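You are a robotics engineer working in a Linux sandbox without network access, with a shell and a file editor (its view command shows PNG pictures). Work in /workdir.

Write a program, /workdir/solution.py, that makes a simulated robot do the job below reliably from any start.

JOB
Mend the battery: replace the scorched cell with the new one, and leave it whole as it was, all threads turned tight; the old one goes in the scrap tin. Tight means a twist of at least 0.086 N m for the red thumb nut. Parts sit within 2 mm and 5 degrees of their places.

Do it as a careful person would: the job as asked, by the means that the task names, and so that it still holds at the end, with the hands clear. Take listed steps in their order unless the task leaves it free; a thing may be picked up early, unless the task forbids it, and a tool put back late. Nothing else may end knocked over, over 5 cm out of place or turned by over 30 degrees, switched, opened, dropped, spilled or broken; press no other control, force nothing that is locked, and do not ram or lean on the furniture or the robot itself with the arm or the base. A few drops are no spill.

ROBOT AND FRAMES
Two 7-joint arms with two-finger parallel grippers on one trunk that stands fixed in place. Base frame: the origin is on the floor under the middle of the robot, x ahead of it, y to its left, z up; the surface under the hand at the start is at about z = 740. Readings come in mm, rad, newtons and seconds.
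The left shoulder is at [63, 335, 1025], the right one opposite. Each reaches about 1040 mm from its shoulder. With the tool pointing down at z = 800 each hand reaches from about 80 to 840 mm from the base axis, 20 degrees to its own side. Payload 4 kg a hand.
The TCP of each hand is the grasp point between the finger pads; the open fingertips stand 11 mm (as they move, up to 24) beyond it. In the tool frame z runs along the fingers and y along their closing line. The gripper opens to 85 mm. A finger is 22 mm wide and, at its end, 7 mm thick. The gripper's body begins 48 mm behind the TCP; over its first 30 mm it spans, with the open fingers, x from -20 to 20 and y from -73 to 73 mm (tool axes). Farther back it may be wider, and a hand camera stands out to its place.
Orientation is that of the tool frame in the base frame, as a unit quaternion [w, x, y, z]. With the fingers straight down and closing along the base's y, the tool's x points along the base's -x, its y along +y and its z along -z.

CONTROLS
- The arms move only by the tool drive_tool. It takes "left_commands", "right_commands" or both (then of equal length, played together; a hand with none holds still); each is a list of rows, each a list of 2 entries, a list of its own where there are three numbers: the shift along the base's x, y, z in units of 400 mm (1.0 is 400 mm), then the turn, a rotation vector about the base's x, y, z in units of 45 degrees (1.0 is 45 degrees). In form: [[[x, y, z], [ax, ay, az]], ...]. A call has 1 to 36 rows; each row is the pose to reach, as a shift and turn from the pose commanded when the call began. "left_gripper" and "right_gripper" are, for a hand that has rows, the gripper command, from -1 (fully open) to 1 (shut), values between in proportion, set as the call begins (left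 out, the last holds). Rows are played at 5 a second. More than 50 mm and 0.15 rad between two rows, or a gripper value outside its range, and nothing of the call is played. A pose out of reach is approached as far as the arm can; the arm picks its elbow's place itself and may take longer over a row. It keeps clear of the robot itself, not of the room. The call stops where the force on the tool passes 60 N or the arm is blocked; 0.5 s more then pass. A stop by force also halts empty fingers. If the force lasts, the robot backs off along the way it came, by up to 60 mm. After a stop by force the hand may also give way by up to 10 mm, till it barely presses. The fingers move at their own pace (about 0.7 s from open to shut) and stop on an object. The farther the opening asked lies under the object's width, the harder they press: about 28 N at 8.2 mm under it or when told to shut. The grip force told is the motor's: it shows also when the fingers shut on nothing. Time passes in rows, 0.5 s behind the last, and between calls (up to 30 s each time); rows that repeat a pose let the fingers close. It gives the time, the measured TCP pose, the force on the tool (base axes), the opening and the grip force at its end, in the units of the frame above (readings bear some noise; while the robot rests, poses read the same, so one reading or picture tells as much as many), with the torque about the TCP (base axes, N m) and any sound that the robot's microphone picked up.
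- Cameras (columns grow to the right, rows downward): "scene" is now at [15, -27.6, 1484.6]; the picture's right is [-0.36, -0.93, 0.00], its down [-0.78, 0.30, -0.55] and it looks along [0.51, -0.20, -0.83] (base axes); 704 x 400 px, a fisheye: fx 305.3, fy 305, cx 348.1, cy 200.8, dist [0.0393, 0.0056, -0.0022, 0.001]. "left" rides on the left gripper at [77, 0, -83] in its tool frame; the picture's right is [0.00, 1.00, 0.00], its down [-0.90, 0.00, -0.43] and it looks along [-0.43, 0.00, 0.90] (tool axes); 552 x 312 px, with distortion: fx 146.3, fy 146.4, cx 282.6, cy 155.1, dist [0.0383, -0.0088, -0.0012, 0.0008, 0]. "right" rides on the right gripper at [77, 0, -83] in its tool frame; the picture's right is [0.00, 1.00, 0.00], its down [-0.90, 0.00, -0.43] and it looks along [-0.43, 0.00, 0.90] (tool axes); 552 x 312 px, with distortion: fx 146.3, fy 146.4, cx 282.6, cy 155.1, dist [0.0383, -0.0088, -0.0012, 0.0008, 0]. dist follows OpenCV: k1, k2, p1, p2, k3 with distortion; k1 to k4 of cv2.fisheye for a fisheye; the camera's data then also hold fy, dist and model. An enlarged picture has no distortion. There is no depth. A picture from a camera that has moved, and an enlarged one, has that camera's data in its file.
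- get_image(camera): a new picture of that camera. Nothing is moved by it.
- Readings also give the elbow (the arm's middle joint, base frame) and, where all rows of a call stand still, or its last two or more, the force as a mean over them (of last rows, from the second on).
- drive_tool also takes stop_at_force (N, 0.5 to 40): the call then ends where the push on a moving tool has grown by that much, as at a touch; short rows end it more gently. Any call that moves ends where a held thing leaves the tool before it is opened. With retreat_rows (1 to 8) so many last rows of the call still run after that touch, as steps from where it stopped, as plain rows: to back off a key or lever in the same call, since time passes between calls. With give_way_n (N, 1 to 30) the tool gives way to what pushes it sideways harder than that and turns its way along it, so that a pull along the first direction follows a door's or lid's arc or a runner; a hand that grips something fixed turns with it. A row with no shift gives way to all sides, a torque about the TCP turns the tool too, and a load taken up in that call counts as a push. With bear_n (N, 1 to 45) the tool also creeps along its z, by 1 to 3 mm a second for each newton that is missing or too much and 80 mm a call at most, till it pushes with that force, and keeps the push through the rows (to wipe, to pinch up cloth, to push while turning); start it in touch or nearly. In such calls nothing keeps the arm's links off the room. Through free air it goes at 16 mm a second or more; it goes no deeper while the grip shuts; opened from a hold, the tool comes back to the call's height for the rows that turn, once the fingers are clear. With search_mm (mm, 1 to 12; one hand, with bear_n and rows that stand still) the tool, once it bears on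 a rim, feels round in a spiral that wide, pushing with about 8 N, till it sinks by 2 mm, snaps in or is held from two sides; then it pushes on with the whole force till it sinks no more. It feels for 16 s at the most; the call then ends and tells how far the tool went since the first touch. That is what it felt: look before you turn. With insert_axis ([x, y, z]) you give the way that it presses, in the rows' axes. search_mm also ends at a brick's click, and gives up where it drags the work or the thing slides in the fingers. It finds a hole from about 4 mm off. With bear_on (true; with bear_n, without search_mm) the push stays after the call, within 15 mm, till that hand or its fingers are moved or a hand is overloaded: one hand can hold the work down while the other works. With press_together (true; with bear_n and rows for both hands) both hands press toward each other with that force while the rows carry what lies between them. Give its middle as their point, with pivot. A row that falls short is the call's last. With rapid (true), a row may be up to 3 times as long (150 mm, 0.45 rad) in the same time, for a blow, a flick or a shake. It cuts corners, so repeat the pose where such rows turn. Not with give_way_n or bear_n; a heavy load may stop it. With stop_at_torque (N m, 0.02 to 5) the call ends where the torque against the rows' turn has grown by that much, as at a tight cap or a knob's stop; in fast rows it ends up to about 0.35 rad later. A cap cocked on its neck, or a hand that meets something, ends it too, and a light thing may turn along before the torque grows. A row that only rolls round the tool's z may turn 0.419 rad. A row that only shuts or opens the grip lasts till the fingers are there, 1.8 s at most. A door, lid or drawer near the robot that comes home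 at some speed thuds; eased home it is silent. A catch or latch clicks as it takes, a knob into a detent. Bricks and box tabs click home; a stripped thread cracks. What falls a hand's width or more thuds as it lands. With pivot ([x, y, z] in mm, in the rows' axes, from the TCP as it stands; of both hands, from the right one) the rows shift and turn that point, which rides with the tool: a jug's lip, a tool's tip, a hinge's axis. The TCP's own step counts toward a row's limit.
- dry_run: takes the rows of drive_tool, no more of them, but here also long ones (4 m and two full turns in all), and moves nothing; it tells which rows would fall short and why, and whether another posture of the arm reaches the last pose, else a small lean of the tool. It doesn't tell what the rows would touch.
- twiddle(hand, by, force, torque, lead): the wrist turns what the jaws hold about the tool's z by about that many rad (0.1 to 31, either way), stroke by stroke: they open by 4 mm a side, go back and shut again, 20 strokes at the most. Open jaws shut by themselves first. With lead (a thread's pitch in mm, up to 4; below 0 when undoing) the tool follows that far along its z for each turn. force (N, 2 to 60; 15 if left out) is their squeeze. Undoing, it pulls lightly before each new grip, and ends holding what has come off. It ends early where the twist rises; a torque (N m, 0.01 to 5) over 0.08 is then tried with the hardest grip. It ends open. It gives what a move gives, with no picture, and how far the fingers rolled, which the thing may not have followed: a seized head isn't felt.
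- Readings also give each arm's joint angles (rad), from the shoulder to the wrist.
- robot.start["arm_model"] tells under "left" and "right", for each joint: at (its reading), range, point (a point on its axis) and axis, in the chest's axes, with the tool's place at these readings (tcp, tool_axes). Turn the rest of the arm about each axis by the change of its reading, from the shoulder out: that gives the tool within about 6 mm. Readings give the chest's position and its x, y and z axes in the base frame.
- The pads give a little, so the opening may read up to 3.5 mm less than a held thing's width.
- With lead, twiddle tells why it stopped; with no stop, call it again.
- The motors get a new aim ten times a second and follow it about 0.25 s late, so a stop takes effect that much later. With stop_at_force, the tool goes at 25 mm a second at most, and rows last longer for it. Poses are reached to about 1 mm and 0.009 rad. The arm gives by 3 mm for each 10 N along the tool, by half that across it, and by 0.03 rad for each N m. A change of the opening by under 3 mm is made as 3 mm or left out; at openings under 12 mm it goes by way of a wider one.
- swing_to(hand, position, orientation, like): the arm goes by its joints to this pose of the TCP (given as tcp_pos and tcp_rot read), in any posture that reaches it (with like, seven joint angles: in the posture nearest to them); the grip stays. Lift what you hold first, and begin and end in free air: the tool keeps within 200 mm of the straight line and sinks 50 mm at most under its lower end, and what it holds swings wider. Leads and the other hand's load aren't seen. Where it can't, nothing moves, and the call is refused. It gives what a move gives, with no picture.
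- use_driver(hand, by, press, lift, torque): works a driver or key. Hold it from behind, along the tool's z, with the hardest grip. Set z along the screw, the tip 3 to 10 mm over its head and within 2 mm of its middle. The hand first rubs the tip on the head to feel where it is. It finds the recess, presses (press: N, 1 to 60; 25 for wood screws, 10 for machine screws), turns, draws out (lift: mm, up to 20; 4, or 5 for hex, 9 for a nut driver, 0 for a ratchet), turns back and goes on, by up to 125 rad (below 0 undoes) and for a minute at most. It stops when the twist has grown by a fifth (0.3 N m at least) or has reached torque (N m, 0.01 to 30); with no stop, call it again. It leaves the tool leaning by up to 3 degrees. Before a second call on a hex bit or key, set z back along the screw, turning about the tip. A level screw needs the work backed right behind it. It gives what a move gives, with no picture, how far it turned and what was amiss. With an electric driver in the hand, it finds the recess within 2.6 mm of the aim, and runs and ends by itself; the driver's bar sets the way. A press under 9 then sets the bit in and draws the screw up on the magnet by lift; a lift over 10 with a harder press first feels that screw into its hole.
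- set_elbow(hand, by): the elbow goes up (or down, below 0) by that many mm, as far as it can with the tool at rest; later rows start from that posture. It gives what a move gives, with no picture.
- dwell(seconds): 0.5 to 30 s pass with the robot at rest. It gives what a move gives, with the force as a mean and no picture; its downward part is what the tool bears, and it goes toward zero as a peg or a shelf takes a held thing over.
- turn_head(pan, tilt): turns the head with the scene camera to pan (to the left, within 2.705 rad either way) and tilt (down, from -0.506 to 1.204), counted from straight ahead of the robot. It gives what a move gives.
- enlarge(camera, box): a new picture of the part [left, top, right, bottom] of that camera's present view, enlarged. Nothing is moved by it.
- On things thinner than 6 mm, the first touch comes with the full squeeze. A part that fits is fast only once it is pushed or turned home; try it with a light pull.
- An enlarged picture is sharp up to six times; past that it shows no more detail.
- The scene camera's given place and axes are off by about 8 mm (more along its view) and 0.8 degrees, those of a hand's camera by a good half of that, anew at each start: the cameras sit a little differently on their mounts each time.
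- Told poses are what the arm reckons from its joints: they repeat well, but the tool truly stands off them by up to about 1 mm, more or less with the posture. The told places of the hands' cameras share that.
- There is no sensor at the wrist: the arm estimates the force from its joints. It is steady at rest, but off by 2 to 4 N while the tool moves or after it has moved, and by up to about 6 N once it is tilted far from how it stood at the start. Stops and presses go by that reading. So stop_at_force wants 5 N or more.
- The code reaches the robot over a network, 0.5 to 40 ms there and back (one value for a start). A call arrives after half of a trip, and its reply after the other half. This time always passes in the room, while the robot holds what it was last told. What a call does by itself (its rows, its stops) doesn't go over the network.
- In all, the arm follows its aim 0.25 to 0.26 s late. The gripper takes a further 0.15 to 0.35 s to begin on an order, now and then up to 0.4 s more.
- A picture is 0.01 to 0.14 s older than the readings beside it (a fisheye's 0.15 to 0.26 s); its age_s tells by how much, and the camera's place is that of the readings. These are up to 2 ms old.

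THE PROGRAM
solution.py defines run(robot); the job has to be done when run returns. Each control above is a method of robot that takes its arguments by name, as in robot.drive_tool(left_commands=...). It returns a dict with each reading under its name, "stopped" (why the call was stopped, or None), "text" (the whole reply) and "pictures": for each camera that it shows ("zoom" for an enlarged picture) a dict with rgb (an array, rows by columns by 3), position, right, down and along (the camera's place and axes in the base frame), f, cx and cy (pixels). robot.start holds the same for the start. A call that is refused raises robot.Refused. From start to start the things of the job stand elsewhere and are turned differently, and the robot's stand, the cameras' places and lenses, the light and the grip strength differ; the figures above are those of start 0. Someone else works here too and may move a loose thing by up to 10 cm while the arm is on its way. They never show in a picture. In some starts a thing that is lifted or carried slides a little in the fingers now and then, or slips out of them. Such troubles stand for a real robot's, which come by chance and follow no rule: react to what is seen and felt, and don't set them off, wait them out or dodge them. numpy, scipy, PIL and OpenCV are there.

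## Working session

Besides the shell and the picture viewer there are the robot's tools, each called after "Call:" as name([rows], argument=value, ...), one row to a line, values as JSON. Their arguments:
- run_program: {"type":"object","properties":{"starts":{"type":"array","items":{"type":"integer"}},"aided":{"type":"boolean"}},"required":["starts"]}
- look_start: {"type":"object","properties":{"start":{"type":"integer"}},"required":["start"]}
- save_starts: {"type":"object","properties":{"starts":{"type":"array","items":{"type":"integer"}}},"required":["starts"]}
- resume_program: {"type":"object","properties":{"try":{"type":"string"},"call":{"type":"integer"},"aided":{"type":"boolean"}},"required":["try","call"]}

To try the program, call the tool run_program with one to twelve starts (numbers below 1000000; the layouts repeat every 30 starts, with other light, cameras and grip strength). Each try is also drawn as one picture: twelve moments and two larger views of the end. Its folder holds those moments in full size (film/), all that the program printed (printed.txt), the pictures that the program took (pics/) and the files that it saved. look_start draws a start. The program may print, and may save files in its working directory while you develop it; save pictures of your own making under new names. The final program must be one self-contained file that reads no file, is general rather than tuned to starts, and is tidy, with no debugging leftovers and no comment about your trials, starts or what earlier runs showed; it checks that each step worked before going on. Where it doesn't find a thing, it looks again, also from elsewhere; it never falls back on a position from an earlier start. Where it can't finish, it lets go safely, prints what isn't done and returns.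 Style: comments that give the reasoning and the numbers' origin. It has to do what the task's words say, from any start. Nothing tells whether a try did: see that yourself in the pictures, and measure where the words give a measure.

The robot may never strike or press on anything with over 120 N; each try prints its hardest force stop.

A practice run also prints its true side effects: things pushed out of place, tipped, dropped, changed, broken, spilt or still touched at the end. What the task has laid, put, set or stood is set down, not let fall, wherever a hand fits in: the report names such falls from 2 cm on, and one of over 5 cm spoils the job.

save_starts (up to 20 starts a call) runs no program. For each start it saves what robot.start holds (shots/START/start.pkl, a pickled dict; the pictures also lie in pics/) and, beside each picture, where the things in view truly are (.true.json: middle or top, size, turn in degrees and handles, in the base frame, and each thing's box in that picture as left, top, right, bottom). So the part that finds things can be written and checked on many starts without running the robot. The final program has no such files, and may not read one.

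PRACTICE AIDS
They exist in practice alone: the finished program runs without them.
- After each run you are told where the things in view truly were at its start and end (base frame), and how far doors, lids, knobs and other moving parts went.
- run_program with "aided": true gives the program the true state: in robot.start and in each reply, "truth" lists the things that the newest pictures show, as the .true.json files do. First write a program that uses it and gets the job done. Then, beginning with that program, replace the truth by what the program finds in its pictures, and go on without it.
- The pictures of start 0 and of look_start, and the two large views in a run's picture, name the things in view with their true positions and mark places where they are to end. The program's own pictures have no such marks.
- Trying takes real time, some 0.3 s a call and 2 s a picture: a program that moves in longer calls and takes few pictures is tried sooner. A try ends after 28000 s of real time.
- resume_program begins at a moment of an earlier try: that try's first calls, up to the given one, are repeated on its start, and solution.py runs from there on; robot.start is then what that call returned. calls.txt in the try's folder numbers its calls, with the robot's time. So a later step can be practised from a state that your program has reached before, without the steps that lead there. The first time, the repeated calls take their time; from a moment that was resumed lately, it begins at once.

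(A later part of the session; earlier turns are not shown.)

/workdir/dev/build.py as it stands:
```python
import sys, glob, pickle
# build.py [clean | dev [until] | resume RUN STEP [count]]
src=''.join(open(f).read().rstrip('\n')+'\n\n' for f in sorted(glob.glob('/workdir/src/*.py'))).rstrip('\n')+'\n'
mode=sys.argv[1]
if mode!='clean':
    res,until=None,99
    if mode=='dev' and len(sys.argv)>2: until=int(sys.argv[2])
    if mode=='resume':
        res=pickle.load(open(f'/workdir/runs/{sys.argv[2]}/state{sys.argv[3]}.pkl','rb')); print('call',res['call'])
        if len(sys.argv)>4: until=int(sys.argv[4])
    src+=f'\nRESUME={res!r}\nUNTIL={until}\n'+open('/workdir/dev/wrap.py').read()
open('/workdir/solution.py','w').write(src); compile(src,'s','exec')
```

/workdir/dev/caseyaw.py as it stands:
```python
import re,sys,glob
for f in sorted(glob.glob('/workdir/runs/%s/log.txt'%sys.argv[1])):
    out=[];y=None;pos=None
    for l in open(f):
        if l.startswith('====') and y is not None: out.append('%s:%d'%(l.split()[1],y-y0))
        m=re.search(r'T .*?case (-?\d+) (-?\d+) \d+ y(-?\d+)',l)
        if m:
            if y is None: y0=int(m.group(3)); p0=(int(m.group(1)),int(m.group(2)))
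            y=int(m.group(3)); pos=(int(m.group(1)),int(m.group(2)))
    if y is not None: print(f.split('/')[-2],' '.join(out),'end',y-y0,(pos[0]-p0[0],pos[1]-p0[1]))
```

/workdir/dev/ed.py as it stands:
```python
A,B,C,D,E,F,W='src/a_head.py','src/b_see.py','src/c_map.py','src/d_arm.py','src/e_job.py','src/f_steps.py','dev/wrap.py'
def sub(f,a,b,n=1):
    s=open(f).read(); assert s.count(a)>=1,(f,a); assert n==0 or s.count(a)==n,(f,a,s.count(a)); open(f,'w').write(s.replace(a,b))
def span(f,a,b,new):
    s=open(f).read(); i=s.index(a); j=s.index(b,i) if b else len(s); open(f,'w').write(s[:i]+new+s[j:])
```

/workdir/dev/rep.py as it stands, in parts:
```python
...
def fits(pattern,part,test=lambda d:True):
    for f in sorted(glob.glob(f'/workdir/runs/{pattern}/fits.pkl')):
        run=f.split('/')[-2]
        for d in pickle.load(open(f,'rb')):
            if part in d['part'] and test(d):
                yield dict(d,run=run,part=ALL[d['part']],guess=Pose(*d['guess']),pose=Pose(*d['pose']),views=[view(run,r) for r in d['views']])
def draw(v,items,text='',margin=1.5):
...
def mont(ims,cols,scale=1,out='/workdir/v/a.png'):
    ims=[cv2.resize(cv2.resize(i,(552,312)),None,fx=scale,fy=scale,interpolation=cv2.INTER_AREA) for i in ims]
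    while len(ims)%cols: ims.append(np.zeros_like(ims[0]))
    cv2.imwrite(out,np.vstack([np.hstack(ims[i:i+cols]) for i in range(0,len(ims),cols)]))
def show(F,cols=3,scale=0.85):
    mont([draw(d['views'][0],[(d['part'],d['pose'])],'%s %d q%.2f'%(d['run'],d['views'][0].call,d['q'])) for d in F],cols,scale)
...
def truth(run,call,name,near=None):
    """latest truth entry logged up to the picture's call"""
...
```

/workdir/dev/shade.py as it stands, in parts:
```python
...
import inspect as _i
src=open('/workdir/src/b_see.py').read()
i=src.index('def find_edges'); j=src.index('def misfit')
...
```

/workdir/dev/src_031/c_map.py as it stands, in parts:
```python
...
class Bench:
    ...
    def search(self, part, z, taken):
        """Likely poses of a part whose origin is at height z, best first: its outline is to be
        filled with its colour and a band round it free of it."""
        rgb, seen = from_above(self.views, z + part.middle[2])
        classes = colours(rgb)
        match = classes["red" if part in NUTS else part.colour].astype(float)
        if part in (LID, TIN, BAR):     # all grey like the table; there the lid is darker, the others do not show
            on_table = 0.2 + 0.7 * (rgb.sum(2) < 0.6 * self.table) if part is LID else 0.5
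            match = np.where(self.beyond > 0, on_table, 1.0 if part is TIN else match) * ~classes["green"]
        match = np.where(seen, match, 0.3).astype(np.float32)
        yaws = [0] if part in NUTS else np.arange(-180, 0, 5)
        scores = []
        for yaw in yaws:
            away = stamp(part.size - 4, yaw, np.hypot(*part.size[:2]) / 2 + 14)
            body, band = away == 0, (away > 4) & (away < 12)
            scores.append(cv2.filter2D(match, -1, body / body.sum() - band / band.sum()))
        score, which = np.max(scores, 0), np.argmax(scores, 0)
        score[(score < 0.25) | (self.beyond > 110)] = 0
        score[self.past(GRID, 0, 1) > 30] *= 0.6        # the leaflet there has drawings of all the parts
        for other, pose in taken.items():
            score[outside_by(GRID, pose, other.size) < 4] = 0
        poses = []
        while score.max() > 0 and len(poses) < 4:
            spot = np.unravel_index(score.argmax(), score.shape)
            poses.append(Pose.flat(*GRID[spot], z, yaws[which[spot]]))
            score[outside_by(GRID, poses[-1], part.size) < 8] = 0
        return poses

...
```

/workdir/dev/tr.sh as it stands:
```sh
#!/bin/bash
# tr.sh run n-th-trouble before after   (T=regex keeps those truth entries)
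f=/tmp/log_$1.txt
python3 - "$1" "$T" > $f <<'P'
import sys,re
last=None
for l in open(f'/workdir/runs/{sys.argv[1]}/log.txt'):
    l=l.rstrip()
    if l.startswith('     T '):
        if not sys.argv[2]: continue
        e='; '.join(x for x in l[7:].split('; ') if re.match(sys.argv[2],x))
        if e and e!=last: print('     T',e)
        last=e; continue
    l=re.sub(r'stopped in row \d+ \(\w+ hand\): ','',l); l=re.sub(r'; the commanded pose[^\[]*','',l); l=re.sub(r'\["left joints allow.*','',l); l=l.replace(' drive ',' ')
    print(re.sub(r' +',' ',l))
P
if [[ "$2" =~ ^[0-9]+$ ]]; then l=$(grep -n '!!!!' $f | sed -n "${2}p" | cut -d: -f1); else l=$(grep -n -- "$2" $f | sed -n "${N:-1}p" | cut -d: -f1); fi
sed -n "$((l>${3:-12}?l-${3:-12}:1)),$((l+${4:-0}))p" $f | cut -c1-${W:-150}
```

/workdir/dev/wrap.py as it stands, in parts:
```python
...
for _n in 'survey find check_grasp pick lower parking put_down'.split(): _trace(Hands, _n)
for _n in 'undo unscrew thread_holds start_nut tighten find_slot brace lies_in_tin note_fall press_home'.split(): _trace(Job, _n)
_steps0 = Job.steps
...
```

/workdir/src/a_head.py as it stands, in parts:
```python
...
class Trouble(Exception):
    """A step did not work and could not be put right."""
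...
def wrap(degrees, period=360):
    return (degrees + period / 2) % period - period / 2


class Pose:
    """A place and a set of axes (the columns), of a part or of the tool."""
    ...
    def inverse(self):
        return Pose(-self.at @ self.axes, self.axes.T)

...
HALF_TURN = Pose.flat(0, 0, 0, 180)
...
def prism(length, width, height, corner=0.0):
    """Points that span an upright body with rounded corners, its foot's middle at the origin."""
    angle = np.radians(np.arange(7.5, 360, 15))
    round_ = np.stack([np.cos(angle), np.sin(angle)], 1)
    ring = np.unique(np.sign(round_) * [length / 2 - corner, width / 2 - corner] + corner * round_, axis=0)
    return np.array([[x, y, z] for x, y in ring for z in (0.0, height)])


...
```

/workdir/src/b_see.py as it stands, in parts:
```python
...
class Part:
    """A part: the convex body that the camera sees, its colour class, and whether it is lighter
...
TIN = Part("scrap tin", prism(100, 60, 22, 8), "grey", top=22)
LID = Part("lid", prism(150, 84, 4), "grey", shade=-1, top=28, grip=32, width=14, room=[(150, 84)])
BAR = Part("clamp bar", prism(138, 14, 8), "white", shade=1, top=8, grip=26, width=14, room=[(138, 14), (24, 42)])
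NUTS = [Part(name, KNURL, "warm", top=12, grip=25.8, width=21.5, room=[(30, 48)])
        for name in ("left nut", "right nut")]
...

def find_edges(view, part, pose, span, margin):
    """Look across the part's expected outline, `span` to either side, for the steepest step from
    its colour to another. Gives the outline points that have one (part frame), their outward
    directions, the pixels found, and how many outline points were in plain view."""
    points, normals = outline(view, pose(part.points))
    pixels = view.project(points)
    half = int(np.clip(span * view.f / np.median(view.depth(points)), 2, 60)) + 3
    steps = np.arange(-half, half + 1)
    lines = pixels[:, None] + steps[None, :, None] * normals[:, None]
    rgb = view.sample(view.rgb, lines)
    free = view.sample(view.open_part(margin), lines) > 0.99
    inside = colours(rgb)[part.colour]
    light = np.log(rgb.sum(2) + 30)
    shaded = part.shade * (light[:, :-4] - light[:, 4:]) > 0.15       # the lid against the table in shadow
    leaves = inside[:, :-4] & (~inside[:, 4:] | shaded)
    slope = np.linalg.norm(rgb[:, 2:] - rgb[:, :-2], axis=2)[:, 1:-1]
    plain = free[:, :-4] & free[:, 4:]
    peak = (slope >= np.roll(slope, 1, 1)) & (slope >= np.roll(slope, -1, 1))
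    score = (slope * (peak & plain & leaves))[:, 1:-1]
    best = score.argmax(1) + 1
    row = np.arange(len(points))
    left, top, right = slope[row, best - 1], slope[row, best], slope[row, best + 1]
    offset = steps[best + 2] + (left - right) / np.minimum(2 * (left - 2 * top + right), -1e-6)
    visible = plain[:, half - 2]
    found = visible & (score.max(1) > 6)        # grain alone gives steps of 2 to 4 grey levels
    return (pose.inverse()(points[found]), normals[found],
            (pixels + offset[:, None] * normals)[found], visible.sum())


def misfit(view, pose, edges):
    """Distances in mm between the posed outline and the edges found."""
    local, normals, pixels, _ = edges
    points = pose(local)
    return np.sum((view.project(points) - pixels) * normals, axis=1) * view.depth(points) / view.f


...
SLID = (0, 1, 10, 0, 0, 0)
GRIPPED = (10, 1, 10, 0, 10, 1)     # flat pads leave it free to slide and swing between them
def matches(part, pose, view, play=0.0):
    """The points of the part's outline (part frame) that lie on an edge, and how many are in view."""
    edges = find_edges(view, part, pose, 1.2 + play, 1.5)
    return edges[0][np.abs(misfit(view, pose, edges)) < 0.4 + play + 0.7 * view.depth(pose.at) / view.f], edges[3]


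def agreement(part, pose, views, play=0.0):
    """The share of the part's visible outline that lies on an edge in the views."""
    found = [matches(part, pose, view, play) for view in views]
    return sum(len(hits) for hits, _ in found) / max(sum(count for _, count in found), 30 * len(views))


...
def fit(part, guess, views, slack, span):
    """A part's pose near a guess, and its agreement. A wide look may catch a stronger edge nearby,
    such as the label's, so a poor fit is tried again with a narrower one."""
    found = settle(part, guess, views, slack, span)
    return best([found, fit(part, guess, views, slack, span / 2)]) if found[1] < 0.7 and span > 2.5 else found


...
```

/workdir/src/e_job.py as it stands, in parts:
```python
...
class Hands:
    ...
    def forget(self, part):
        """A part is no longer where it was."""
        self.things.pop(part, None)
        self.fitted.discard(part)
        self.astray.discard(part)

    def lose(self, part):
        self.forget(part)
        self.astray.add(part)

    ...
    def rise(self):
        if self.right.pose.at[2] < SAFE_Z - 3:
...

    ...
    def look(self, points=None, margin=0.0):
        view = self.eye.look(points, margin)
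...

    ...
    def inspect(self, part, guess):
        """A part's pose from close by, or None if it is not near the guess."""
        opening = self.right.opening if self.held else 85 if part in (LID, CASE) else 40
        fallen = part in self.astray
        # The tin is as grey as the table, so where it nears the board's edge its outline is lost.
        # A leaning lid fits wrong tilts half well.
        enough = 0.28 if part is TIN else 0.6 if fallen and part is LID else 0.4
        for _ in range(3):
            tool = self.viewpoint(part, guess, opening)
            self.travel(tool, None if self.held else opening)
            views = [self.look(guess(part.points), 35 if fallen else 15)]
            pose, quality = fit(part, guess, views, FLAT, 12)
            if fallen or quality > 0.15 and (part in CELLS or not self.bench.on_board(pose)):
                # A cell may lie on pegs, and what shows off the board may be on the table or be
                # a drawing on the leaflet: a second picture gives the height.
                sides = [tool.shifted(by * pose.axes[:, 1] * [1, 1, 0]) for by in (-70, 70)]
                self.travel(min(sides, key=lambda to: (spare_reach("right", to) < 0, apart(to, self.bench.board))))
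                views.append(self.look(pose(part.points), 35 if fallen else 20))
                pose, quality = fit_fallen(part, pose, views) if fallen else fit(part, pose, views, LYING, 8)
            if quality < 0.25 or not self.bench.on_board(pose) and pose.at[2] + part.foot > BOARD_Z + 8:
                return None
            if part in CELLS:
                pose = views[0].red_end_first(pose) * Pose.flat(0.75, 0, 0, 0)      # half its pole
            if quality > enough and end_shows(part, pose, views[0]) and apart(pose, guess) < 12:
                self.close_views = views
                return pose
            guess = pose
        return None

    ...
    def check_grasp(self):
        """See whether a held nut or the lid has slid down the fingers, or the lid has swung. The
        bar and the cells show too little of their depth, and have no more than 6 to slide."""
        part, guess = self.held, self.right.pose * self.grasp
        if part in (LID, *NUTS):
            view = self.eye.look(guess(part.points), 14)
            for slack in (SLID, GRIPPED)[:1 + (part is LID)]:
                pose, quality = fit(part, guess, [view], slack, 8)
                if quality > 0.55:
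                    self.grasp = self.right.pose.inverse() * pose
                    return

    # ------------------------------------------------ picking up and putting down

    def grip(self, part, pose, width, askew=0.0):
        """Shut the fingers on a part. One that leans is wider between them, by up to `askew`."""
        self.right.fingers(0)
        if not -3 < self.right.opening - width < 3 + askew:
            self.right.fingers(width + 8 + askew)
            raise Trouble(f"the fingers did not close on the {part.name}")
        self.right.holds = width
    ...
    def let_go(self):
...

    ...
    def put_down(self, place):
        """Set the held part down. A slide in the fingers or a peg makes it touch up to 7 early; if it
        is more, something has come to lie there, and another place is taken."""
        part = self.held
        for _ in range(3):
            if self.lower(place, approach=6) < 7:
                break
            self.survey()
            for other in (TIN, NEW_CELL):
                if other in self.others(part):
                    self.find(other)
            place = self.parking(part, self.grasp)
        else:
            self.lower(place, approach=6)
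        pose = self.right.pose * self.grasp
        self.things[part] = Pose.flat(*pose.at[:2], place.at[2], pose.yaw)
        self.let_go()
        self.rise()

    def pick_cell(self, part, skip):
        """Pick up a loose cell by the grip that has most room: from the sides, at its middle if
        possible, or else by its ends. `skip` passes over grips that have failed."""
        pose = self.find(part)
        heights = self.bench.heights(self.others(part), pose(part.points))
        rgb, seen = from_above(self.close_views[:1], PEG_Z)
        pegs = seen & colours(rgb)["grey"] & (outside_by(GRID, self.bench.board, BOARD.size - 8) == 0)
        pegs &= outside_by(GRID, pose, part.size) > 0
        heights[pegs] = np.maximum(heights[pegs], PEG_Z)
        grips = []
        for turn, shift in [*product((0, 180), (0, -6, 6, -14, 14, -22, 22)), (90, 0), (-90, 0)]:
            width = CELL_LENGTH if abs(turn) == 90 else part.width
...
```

```bash
cd /workdir && cat > dev/t_grasp.py <<'EOF'
exec(open('/workdir/dev/rep.py').read())
F=list(fits('033_start120','lid',lambda d:d['views'][0][0] in (433,443)))
ims=[]
for d in F:
    ims+= [draw(d['views'][0],[(LID,d['guess'])],'guess %.2f'%agreement(LID,d['guess'],d['views'])),draw(d['views'][0],[(LID,d['pose'])],'q%.2f'%d['q'])]
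mont(ims,2,1)
EOF
python3 dev/t_grasp.py; grep -h -A2 '> check_grasp' runs/03[0-3]*/log.txt | grep 'fit lid' | awk '{print $10,$11,$12,$13,$14,$15}' | tr '\n' ';'
```

```text
[ 0. -0.2 -0.9] q1.00 ;[ 0. -0.4 -3.5] q0.96 ;[ 0. 1.2 -0.2] q0.96 ;[ 0. 0.4 -4.8] q0.58 ;[ 0. 0.6 -0.4] q0.79 ;[ 0. -0.6 -0.5] q0.95 ;[ 0. -0.3 -1. ] q0.58;[ 0. 0.1 -0.3] q0.67 ;[ 0. 0.5 -0.8] q0.57 ;[ 0. -0.5 -0.5] q1.00 ;[ 0. -0.3 -0.3] q0.94 ;[ 0. 0.3 -0.8] q0.91 ;[ 0. -0.7 -1.4] q0.92 ;[ 0. -0.7 -0.7] q0.96 ;[ 0. -0.5 -13.4] q0.96 ;[ 0. 0. -10.3] q0.86 ;[ 0. -0.4 -0.3] q0.91 ;[-0. -0.7 -8.3] q0.58  ;[ 0. -0.5 -8.9] q0.57 ;[ 0. -0.5 -0.6] q0.89 ;[-0. 1.2 -9.1] q0.54  ;[ 0. 0.4 -0.9] q0.97 ;[ 0. 0.9 -5.3] q0.84 ;[ 0. 0. -10.4] q0.90 ;[ 0. -0.5 0. ] q0.88;[ 0. -0.5 -0.4] q0.20 ;[ 0. 0.8 -4. ] q0.50;[-0. 0.1 5.9] q0.67  ;[ 0. 0.3 -10.3] q0.19 ;[ 0. -0.5 -0.6] q0.57 ;[ 0. -1.3 -9. ] q0.29;[ 0. -7.1 -24.3] q0.67 ;[0. 2.9 8.8] q0.67  ;[ 0. 1.1 -0.3] q0.97 ;[ 0. -0.2 -0.6] q0.97 ;[ 0. -0.8 -0.9] q0.75 ;[ 0. -0.7 -0.2] q0.99 ;[-0. 0.1 -3.1] q0.97  ;[ 0. -0.2 -15.6] q0.93 ;[ 0. 0.2 -0.3] q0.97 ;[ 0. -0.4 -0. ] q0.92;[ 0. 0.7 -0.6] q0.93 ;[ 0. 0.2 -0.4] q0.99 ;
```

View /workdir/v/a.png

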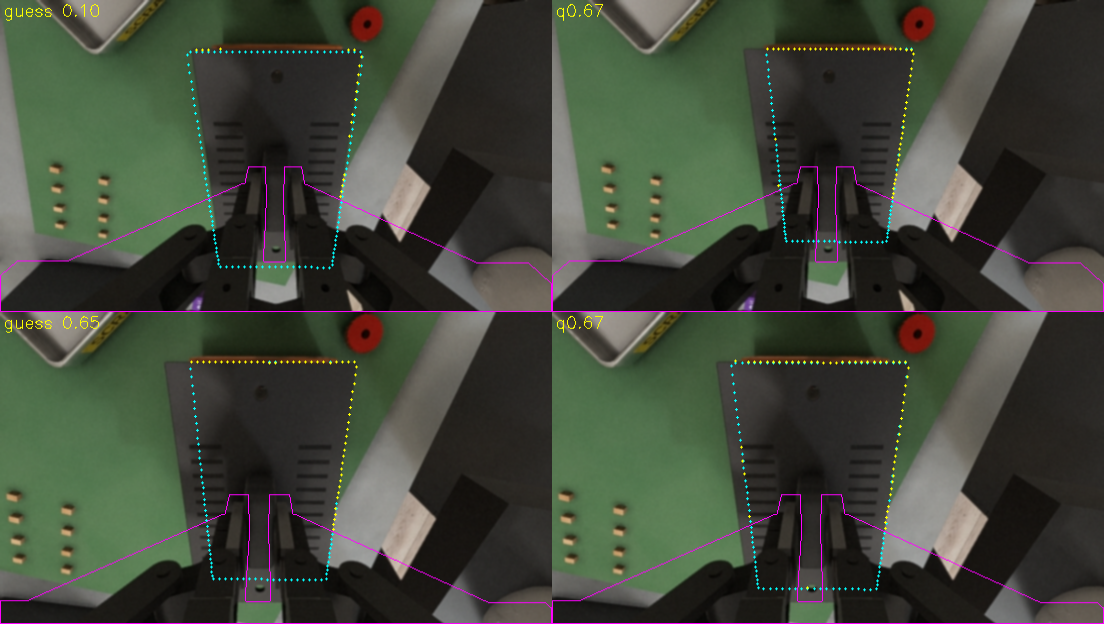

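```bash
cd /workdir && cat > dev/t_grasp2.py <<'EOF'
exec(open('/workdir/dev/rep.py').read())
src=open('/workdir/src/b_see.py').read()
code=src[src.index('def find_edges'):src.index('def misfit')]
def setstep(s): exec(code.replace('> 0.15 ','> %g '%s),globals())
F=[d for pat in ('02[6-9]*','03*') for d in fits(pat,'lid',lambda d:tuple(d['slack'])==(0,1,10,0,0,0))]
out=[]
for d in F:
    v=d['views'][0]
    t=truth(d['run'],v.call,'lid')
    base=v.tool*Pose([0,0,32],np.diag([1.,-1,-1])); 
    if abs(wrap(base.yaw-d['guess'].yaw))>90: base=base*HALF_TURN
    g=d['guess']
    if abs(g.at[2]-base.at[2])>20: g=base
    s=''
    bad=False
    for st in (0.3,0.15):
        setstep(st); p,q=fit(LID,g,[v],SLID,8)
        e=p.at[2]-(t[2]-14); s+=' | y%.1f ez%.1f q%.2f'%((g.inverse()*p).at[1],e,q); bad|=abs(e)>2.5 or q<0.7
    out.append((d['run'],v.call,g,t))
    if bad: print(d['run'],v.call,'true slide %.1f tilt %d'%(t[2]-14-g.at[2],t[4]),s)
print(len(F))
EOF
python3 dev/t_grasp2.py
```

```text
026_start12 397 true slide 0.4 tilt 0  | y-0.8 ez-1.0 q0.61 | y-0.8 ez-1.0 q0.61
026_start19 371 true slide -0.2 tilt 0  | y-0.7 ez-0.0 q0.66 | y-0.7 ez-0.0 q0.66
026_start20 430 true slide 0.5 tilt 0  | y-0.0 ez-1.2 q0.56 | y-0.0 ez-1.2 q0.56
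029_start5 319 true slide -4.3 tilt 0  | y-0.5 ez-0.6 q0.62 | y-0.6 ez-0.8 q0.78
029_start8 494 true slide -0.0 tilt 0  | y-0.1 ez-0.4 q0.55 | y-0.1 ez-0.4 q0.55
030_start71 248 true slide -4.7 tilt 0  | y0.4 ez-0.1 q0.58 | y0.5 ez-0.2 q0.76
030_start78 388 true slide 0.4 tilt 0  | y-0.3 ez-1.4 q0.58 | y-0.3 ez-1.4 q0.58
030_start82 376 true slide -0.4 tilt 1  | y0.1 ez0.1 q0.67 | y0.1 ez0.1 q0.67
030_start83 379 true slide 0.4 tilt 0  | y0.5 ez-1.1 q0.57 | y0.5 ez-1.2 q0.57
032_start104 268 true slide -8.3 tilt 0  | y-0.7 ez0.0 q0.52 | y-0.7 ez0.0 q0.58
032_start104 444 true slide -7.6 tilt 0  | y-0.5 ez-1.2 q0.57 | y-0.5 ez-1.2 q0.57
032_start118 282 true slide -7.4 tilt 1  | y1.2 ez-1.7 q0.53 | y1.2 ez-1.7 q0.54
032_start97 468 true slide -3.4 tilt 9  | y1.2 ez7.2 q0.13 | y-0.5 ez3.0 q0.20
032_start97 484 true slide -3.3 tilt 0  | y0.8 ez-0.8 q0.50 | y0.8 ez-0.8 q0.50
032_start97 499 true slide 6.5 tilt 0  | y0.1 ez-0.6 q0.61 | y0.1 ez-0.6 q0.67
032_start99 454 true slide -3.6 tilt 10  | y0.3 ez-6.6 q0.19 | y0.3 ez-6.6 q0.19
032_start99 485 true slide -0.2 tilt 0  | y-0.5 ez-0.4 q0.57 | y-0.5 ez-0.4 q0.57
033_start120 286 true slide -5.0 tilt 8  | y-1.3 ez-4.0 q0.29 | y-1.3 ez-4.0 q0.29
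033_start120 433 true slide -3.8 tilt 0  | y-7.8 ez-22.7 q0.66 | y-7.1 ez-20.5 q0.67
033_start123 375 true slide 0.3 tilt 1  | y-0.8 ez-1.2 q0.64 | y-0.8 ez-1.3 q0.75
60
```

```bash
cd /workdir && cat > dev/t_grasp3.py <<'EOF'
exec(open('/workdir/dev/rep.py').read())
F=[d for pat in ('02[6-9]*','03*') for d in fits(pat,'lid',lambda d:tuple(d['slack'])==(0,1,10,0,0,0))]
D=[]
for d in F:
    v=d['views'][0]; t=truth(d['run'],v.call,'lid'); g=d['guess']
    base=v.tool*Pose([0,0,32],np.diag([1.,-1,-1]))
    if abs(wrap(base.yaw-g.yaw))>90: base=base*HALF_TURN
    if abs(g.at[2]-base.at[2])>20: g=base
    D.append((d['run'],v,g,t))
for sl in (SLID,(1,1,10,0,0,0),(10,1,10,0,0,1),GRIPPED):
    R=[]
    for run,v,g,t in D:
        p,q=fit(LID,g,[v],sl,8)
        e=(p([0,0,14])-t[:3])@g.axes
        R.append((q,*e,p.tilt-t[4],t[4],(g.inverse()*p).at[1]))
    R=np.array(R); flat=R[:,5]<3
    print(sl,'q',np.percentile(R[flat,0],[0,10,50]),'rms',np.sqrt((R[flat,1:5]**2).mean(0)),'max',abs(R[flat,1:5]).max(0),'ymax',abs(R[flat,6]).max())
    print('   tilted',R[~flat].round(1).tolist())
EOF
python3 dev/t_grasp3.py
```

```text
(0, 1, 10, 0, 0, 0) q [0.5  0.57 0.88] rms [0.65 1.18 2.82 0.47] max [ 1.75  7.02 20.52  1.83] ymax 7.072216270430715
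   tilted [[0.2, -2.4, -1.0, 3.0, -8.8, 9.0, -0.5], [0.2, 3.1, -0.7, -6.7, -9.8, 10.0, 0.3], [0.3, 1.2, -2.0, -4.0, -7.9, 8.0, -1.3]]
(1, 1, 10, 0, 0, 0) q [0.68 0.83 0.94] rms [0.75 0.73 0.77 0.47] max [2.28 1.62 1.93 1.83] ymax 1.1767029357494607
   tilted [[0.5, 1.9, -1.1, 3.2, -8.8, 9.0, -0.6], [0.5, -2.6, -0.7, -6.6, -9.8, 10.0, 0.3], [0.6, -2.2, -2.0, -4.9, -7.9, 8.0, -1.3]]
(10, 1, 10, 0, 0, 1) q [0.68 0.84 0.95] rms [0.76 0.7  0.76 0.47] max [2.37 1.55 1.91 1.83] ymax 1.2039621808523862
   tilted [[0.5, 1.7, -1.0, 2.3, -8.8, 9.0, -0.5], [0.6, -2.6, -0.6, -6.5, -9.8, 10.0, 0.4], [0.6, -2.2, -2.1, -5.0, -7.9, 8.0, -1.4]]
(10, 1, 10, 0, 10, 1) q [0.71 0.86 0.95] rms [0.76 0.7  0.7  0.49] max [2.37 1.55 1.91 1.15] ymax 1.1945834863425944
   tilted [[1.0, 0.5, -0.7, -0.4, 0.2, 9.0, -0.2], [1.0, 0.6, -0.8, -0.7, 1.6, 10.0, 0.2], [0.9, -0.4, -1.6, -1.3, -0.7, 8.0, -0.9]]
```

```bash
cd /workdir && python3 - <<'EOF'
exec(open('dev/ed.py').read())
span(E,"        part, guess = self.held, self.right.pose * self.grasp\n","    # ------------------------------------------------ picking up","""        part, guess = self.held, self.right.pose * self.grasp
        if part in (LID, *NUTS):
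            pose, quality = fit(part, guess, [self.eye.look(guess(part.points), 14)], GRIPPED if part is LID else SLID, 8)
            grasp = self.right.pose.inverse() * pose
            if quality > 0.55 and abs(grasp.at[1]) < 2.5:       # it can only be midway between the pads
                self.grasp = grasp

""".replace("""            pose, quality = fit(part, guess, [self.eye.look(guess(part.points), 14)], GRIPPED if part is LID else SLID, 8)
""","""            view = self.eye.look(guess(part.points), 14)
            pose, quality = fit(part, guess, [view], GRIPPED if part is LID else SLID, 8)
"""))
sub(F,"""                self.let_go()
                self.fitted.add(part)
                return self.rise()
        raise Trouble(f"the {part.name} does not go over the studs")
""","""                self.let_go()
                return self.check_seat(part)
        raise Trouble(f"the {part.name} does not go over the studs")

    def check_seat(self, part):
        \"\"\"Look at the bar or the lid as if it had fallen: left on a stud, it is over 5 too high.\"\"\"
        seat = self.seat(part)
        self.lose(part)
        pose = self.things[part] = self.inspect(part, seat) or seat
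        if pose.at[2] > seat.at[2] + 4:
            raise Trouble(f"the {part.name} does not sit on the case")
        self.forget(part)
        self.fitted.add(part)
""")
EOF
T='bar' W=170 dev/tr.sh 033_start129 1 9 32 | grep -v '^ [0-9]'
```

```text
 > find clamp bar
 fit clamp bar [349] 528.1 -427.3 750.0 y-63.7 t0.0 d [-0.8 -0.1 0. ] q1.00
 < find 528.1 -427.3 750.0 y-63.7 t0.0
 > pick clamp bar 528.1 -427.3 750.0 y-63.7 t0.0
 fit clamp bar [353] 530.2 -431.0 750.0 y-63.7 t0.0 d [4.2 0.3 0. ] q0.60
!!!! TROUBLE 353 pick the clamp bar is no longer where it was seen
==== 8 put on the clamp bar attempt 1 call 355 t 615.1
 > find clamp bar
 fit clamp bar [357] 528.5 -427.5 750.0 y-63.7 t0.0 d [0.3 0.3 0. ] q1.00
 < find 528.5 -427.5 750.0 y-63.7 t0.0
 > pick clamp bar 528.5 -427.5 750.0 y-63.7 t0.0
 fit clamp bar [361] 528.5 -427.5 750.0 y-63.7 t0.0 d [0. 0. 0.] q0.77
!!!! TROUBLE 361 pick the clamp bar is no longer where it was seen
==== 8 put on the clamp bar attempt 2 call 363 t 625.0
 > find clamp bar
 fit clamp bar [365] 528.4 -427.3 750.0 y-63.7 t0.0 d [-0.2 0. 0. ] q1.00
 < find 528.4 -427.3 750.0 y-63.7 t0.0
 > pick clamp bar 528.4 -427.3 750.0 y-63.7 t0.0
     T bar 529 -427 754 y-63 t0
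     T bar 528 -427 779 y-63 t0
     T bar 529 -427 833 y-63 t0
 > find case
     T bar 432 -454 834 y-63 t0
```

```bash
cd /workdir && cat > dev/t_bar.py <<'EOF'
exec(open('/workdir/dev/rep.py').read())
F=list(fits('033_start129','bar',lambda d:d['views'][0][0] in (353,361)))
show(F,2,1)
for pat in ('033*','032*','030*'):
  for d in fits(pat,'bar',lambda d:d['span']==4):
    v=d['views'][0]; h=matches(BAR,d['pose'],v)[0]; print(d['run'],v.call,'%.2f'%d['q'],np.sum(abs(h[:,0])>66.5),end=' | ')
EOF
python3 dev/t_bar.py
```

```text
033_start120 406 0.93 7 | 033_start121 353 0.96 17 | 033_start122 413 1.00 15 | 033_start123 348 0.83 18 | 033_start124 394 0.98 15 | 033_start125 383 1.00 18 | 033_start126 348 0.97 10 | 033_start127 351 0.89 13 | 033_start128 367 0.81 9 | 033_start129 353 0.60 2 | 033_start129 361 0.77 0 | 032_start104 298 1.00 14 | 032_start104 389 1.00 13 | 032_start118 382 0.97 8 | 032_start71 367 0.96 11 | 032_start91 384 0.87 10 | 032_start97 305 1.00 14 | 032_start97 416 0.93 10 | 032_start99 395 1.00 10 | 030_start62 380 1.00 10 | 030_start64 395 1.00 18 | 030_start65 370 1.00 10 | 030_start71 349 0.82 4 | 030_start77 349 0.92 7 | 030_start78 361 0.99 10 | 030_start82 348 0.87 11 | 030_start83 352 0.90 10 | 030_start85 353 1.00 18 | 030_start86 354 0.96 10 | 030_start87 367 1.00 10 | 030_start88 348 0.99 17 | 
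```

View /workdir/v/a.png

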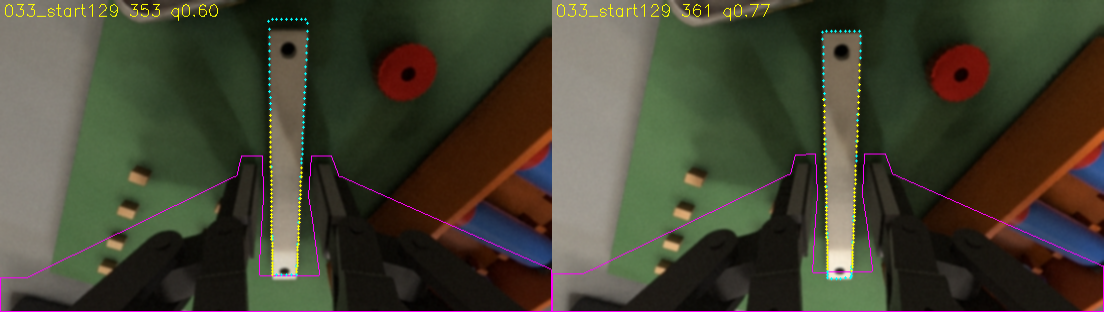

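```bash
cd /workdir && cat > dev/t_bar2.py <<'EOF'
exec(open('/workdir/dev/rep.py').read())
F=[d for pat in ('02[6-9]*','03*') for d in fits(pat,'bar')]
print(len(F))
for col in ('white','grey'):
    BAR.colour=col; R=[]
    for d in F:
        p,q=fit(BAR,d['guess'],d['views'],d['slack'],d['span']); v=d['views'][0]
        t=truth(d['run'],v.call,'bar')
        R.append((d['span'],q,np.sum(abs(matches(BAR,p,v)[0][:,0])>66.5),np.linalg.norm(p.at-d['pose'].at),d['q']))
    R=np.array(R)
    for sp in (4,12):
        S=R[(R[:,0]==sp)&(R[:,4]>0.5)]; print(col,sp,len(S),'q',np.percentile(S[:,1],[0,5,50]),'ends',np.sort(S[:,2])[:6],'d',np.sort(S[:,3])[-4:])
    print('  wrong places',R[R[:,4]<=0.5][:,1:3].tolist())
EOF
python3 dev/t_bar2.py
```

```text
132
white 4 54 q [0.6  0.8  0.97] ends [0. 2. 4. 7. 7. 7.] d [0.   0.   0.   0.22]
white 12 77 q [0.76 0.8  1.  ] ends [ 8.  8.  9.  9.  9. 10.] d [0.   0.01 0.01 0.05]
  wrong places [[0.0, 0.0]]
grey 4 54 q [0.96 0.97 1.  ] ends [10. 10. 10. 10. 10. 10.] d [0.19 0.45 0.67 4.19]
grey 12 77 q [0.92 0.95 1.  ] ends [ 9. 10. 10. 10. 11. 11.] d [0.18 0.2  1.33 1.34]
  wrong places [[0.6336633663366337, 3.0]]
```

```bash
cd /workdir && cat > dev/t_bar3.py <<'EOF'
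exec(open('/workdir/dev/rep.py').read())
F=[d for pat in ('02[6-9]*','03*') for d in fits(pat,'bar')]
c0=colours
for th in (270,230):
    def colours(rgb):
        c=c0(rgb); c['white']=c['grey']&(rgb.sum(-1)+30>th); return c
    R=[]
    for d in F:
        p,q=fit(BAR,d['guess'],d['views'],d['slack'],d['span']); v=d['views'][0]
        R.append((d['span'],q,np.sum(abs(matches(BAR,p,v)[0][:,0])>66.5),np.linalg.norm(p.at-d['pose'].at),d['q']))
    R=np.array(R)
    for sp in (4,12):
        S=R[(R[:,0]==sp)&(R[:,4]>0.5)]; print(th,sp,len(S),'q',np.percentile(S[:,1],[0,5,50]),'ends',np.sort(S[:,2])[:6],'d',np.sort(S[:,3])[-4:])
    print('  wrong places',R[R[:,4]<=0.5][:,1:3].tolist())
print([(d['run'],d['views'][0].call) for d in F if d['q']<=0.5])
EOF
python3 dev/t_bar3.py; grep -n '"white"\|labelled' src/*.py
```

```text
270 4 54 q [0.9  0.95 1.  ] ends [ 3. 10. 10. 10. 10. 10.] d [0.21 0.45 0.67 5.98]
270 12 77 q [0.8  0.84 1.  ] ends [ 9.  9.  9. 10. 10. 10.] d [0.07 0.08 1.34 1.63]
  wrong places [[0.6571428571428571, 2.0]]
230 4 54 q [0.96 0.97 1.  ] ends [10. 10. 10. 10. 10. 10.] d [0.19 0.45 0.67 4.19]
230 12 77 q [0.8  0.93 1.  ] ends [ 9.  9. 10. 10. 11. 11.] d [0.17 0.17 1.33 1.34]
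  wrong places [[0.6571428571428571, 2.0]]
[('030_start78', 351)]
src/b_see.py:16:                cell=blue | red, burnt=warm | (grey & (total < 230)), labelled=warm | white)
src/b_see.py:48:CASE = Part("case", prism(150, 84, 33), "labelled", top=44)      # orange, with a white label
src/b_see.py:52:BAR = Part("clamp bar", prism(138, 14, 8), "white", shade=1, top=8, grip=26, width=14, room=[(138, 14), (24, 42)])
```

```bash
cd /workdir && python3 - <<'EOF'
exec(open('dev/ed.py').read())
sub(B,'BAR = Part("clamp bar", prism(138, 14, 8), "white", shade=1,','BAR = Part("clamp bar", prism(138, 14, 8), "grey", shade=1,')
sub(C,'''        match = classes["red" if part in NUTS else part.colour].astype(float)
''','''        match = classes["red" if part in NUTS else "white" if part is BAR else part.colour].astype(float)
''')
sub(E,'''        # A leaning lid fits wrong tilts half well.
        enough = 0.28 if part is TIN else 0.6 if fallen and part is LID else 0.4
''','''        # A leaning lid fits wrong tilts half well, and so does the bar any straight edge.
        enough = 0.28 if part is TIN else 0.6 if part is BAR or fallen and part is LID else 0.4
''')
EOF
grep -n '!!!!' runs/033_start12[2458]/log.txt | cut -c1-140; for s in 122 124; do grep '====' runs/033_start$s/log.txt | awk '{printf "%s:%s ",$2,$(NF-2)}'; echo; done; python3 dev/tw.py '033*' | cut -c1-150; python3 dev/caseyaw.py '033*' | sed 's/ 0:0.* 9:/ 9:/'
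```

```text
runs/033_start125/log.txt:759:!!!! TROUBLE 337 pick it slipped out of the fingers
0:1 1:20 2:30 3:130 4:248 5:268 6:288 7:347 8:407 9:427 10:448 11:534 12:615 
0:1 1:19 2:29 3:129 4:274 5:294 6:314 7:348 8:388 9:408 10:430 11:509 12:698 
121 r175/2 n175 c-0 dz-0.4 | r175/2 n175 c-0 dz-0.3 | r70/3 n79 c1 dz-0.2* | r1/2 n7 c-0 dz0.1*
121 r175/2 n175 c-0 dz-0.5 | r175/2 n175 c-0 dz-0.2 | r92/3 n88 c-0 dz-1.3* | r2/2 n3 c-0 dz0.2*
122 r175/2 n175 c-0 dz-0.4 | r175/2 n174 c-0 dz-0.3 | r70/3 n76 c-0 dz0.0* | r1/2 n9 c-0 dz0.0*
122 r175/2 n174 c1 dz-0.1 | r175/2 n174 c-0 dz0.9 | r70/3 n89 c-0 dz-0.1* | r1/2 n1 c-0 dz0.2*
123 r175/2 n175 c-0 dz-0.3 | r175/2 n176 c-0 dz-0.1 | r70/3 n81 c-0 dz0.1* | r2/2 n3 c-0 dz-0.1*
123 r175/2 n175 c-0 dz-0.2 | r175/2 n175 c-0 dz-0.2 | r70/3 n79 c-0 dz-0.1* | r2/2 n9 c1 dz0.2*
124 r175/2 n175 c-0 dz-0.4 | r175/2 n173 c1 dz0.0 | r70/3 n86 c2 dz-0.1* | r2/2 n2 c-1 dz0.0*
124 r55/1 n55 c-0 dz0.0 | r55/1 n55 c-0 dz-0.1 | r19/2 n32 c-0 dz0.3* | r2/2 n9 c-0 dz0.2*
125 r175/2 n175 c-0 dz-0.3 | r175/2 n174 c-0 dz-0.1 | r70/3 n86 c1 dz0.1* | r0/2 n3 c-1 dz-0.5*
125 r175/2 n175 c-0 dz-0.4 | r175/2 n175 c-0 dz-0.2 | r70/3 n81 c-0 dz0.1* | r2/2 n7 c-0 dz0.4*
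126 r175/2 n175 c-0 dz-0.4 | r175/2 n176 c-1 dz-0.3 | r93/3 n91 c1 dz-0.1* | r1/2 n1 c-0 dz0.2*
126 r175/2 n175 c-0 dz-0.3 | r175/2 n174 c-0 dz-0.2 | r71/3 n78 c-0 dz0.0* | r2/2 n9 c-0 dz0.0*
127 r175/2 n175 c-0 dz-0.1 | r175/2 n174 c1 dz-0.2 | r70/3 n81 c-0 dz-0.1* | r1/2 n3 c-1 dz0.4*
127 r175/2 n175 c-0 dz-0.2 | r175/2 n175 c-0 dz-0.2 | r92/3 n99 c1 dz0.3* | r1/2 n6 c-1 dz-0.2*
128 r175/2 n175 c-0 dz-0.5 | r175/2 n175 c-0 dz-0.2 | r70/3 n79 c-0 dz0.0* | r1/2 n11 c-0 dz0.0*
128 r175/2 n175 c-0 dz-0.4 | r175/2 n175 c-0 dz-0.2 | r70/3 n79 c-1 dz-0.1* | r1/2 n8 c-0 dz-0.1*
129 r175/2 n176 c-1 dz-0.3 | r175/2 n175 c-0 dz-0.4 | r71/3 n78 c-0 dz-0.7* | r0/2 n7 c-0 dz0.1*
129 r175/2 n175 c-0 dz-0.2 | r175/2 n173 c1 dz-0.2 | r70/3 n81 c-0 dz0.1* | r2/2 n8 c-0 dz0.2*
033_start120 9:5 10:5 10:5 10:5 10:5 10:5 end 5 (-10, -2)
033_start121 9:0 10:0 11:-2 12:-3 end -3 (3, -1)
033_start122 9:5 10:5 11:6 12:3 end 3 (-4, 7)
033_start123 9:3 10:3 11:1 12:-3 end -3 (-17, -3)
033_start124 9:-1 10:-1 11:-4 12:-6 end -6 (-6, -11)
033_start125 9:1 10:1 11:-1 12:0 end 0 (9, 12)
033_start126 9:1 10:1 11:1 12:0 end 0 (0, 21)
033_start127 9:0 10:0 11:1 12:-1 end -1 (-2, -3)
033_start128 9:2 10:2 11:1 12:4 end 4 (10, -5)
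033_start129 9:2 10:2 11:3 12:0 end 0 (0, 12)
```

```bash
cd /workdir && grep -h 'fit clamp bar.*fallen' runs/0[23]*/log.txt | awk '{print $NF}' | tr '\n' ' '; awk 'length>120{print FILENAME": "FNR}' src/*.py; sed -i "s/lies_in_tin note_fall press_home/lies_in_tin note_fall press_home check_seat/" dev/wrap.py; cp -r src dev/src_034; python3 dev/build.py dev
```

```text
q0.79 q0.80 
```

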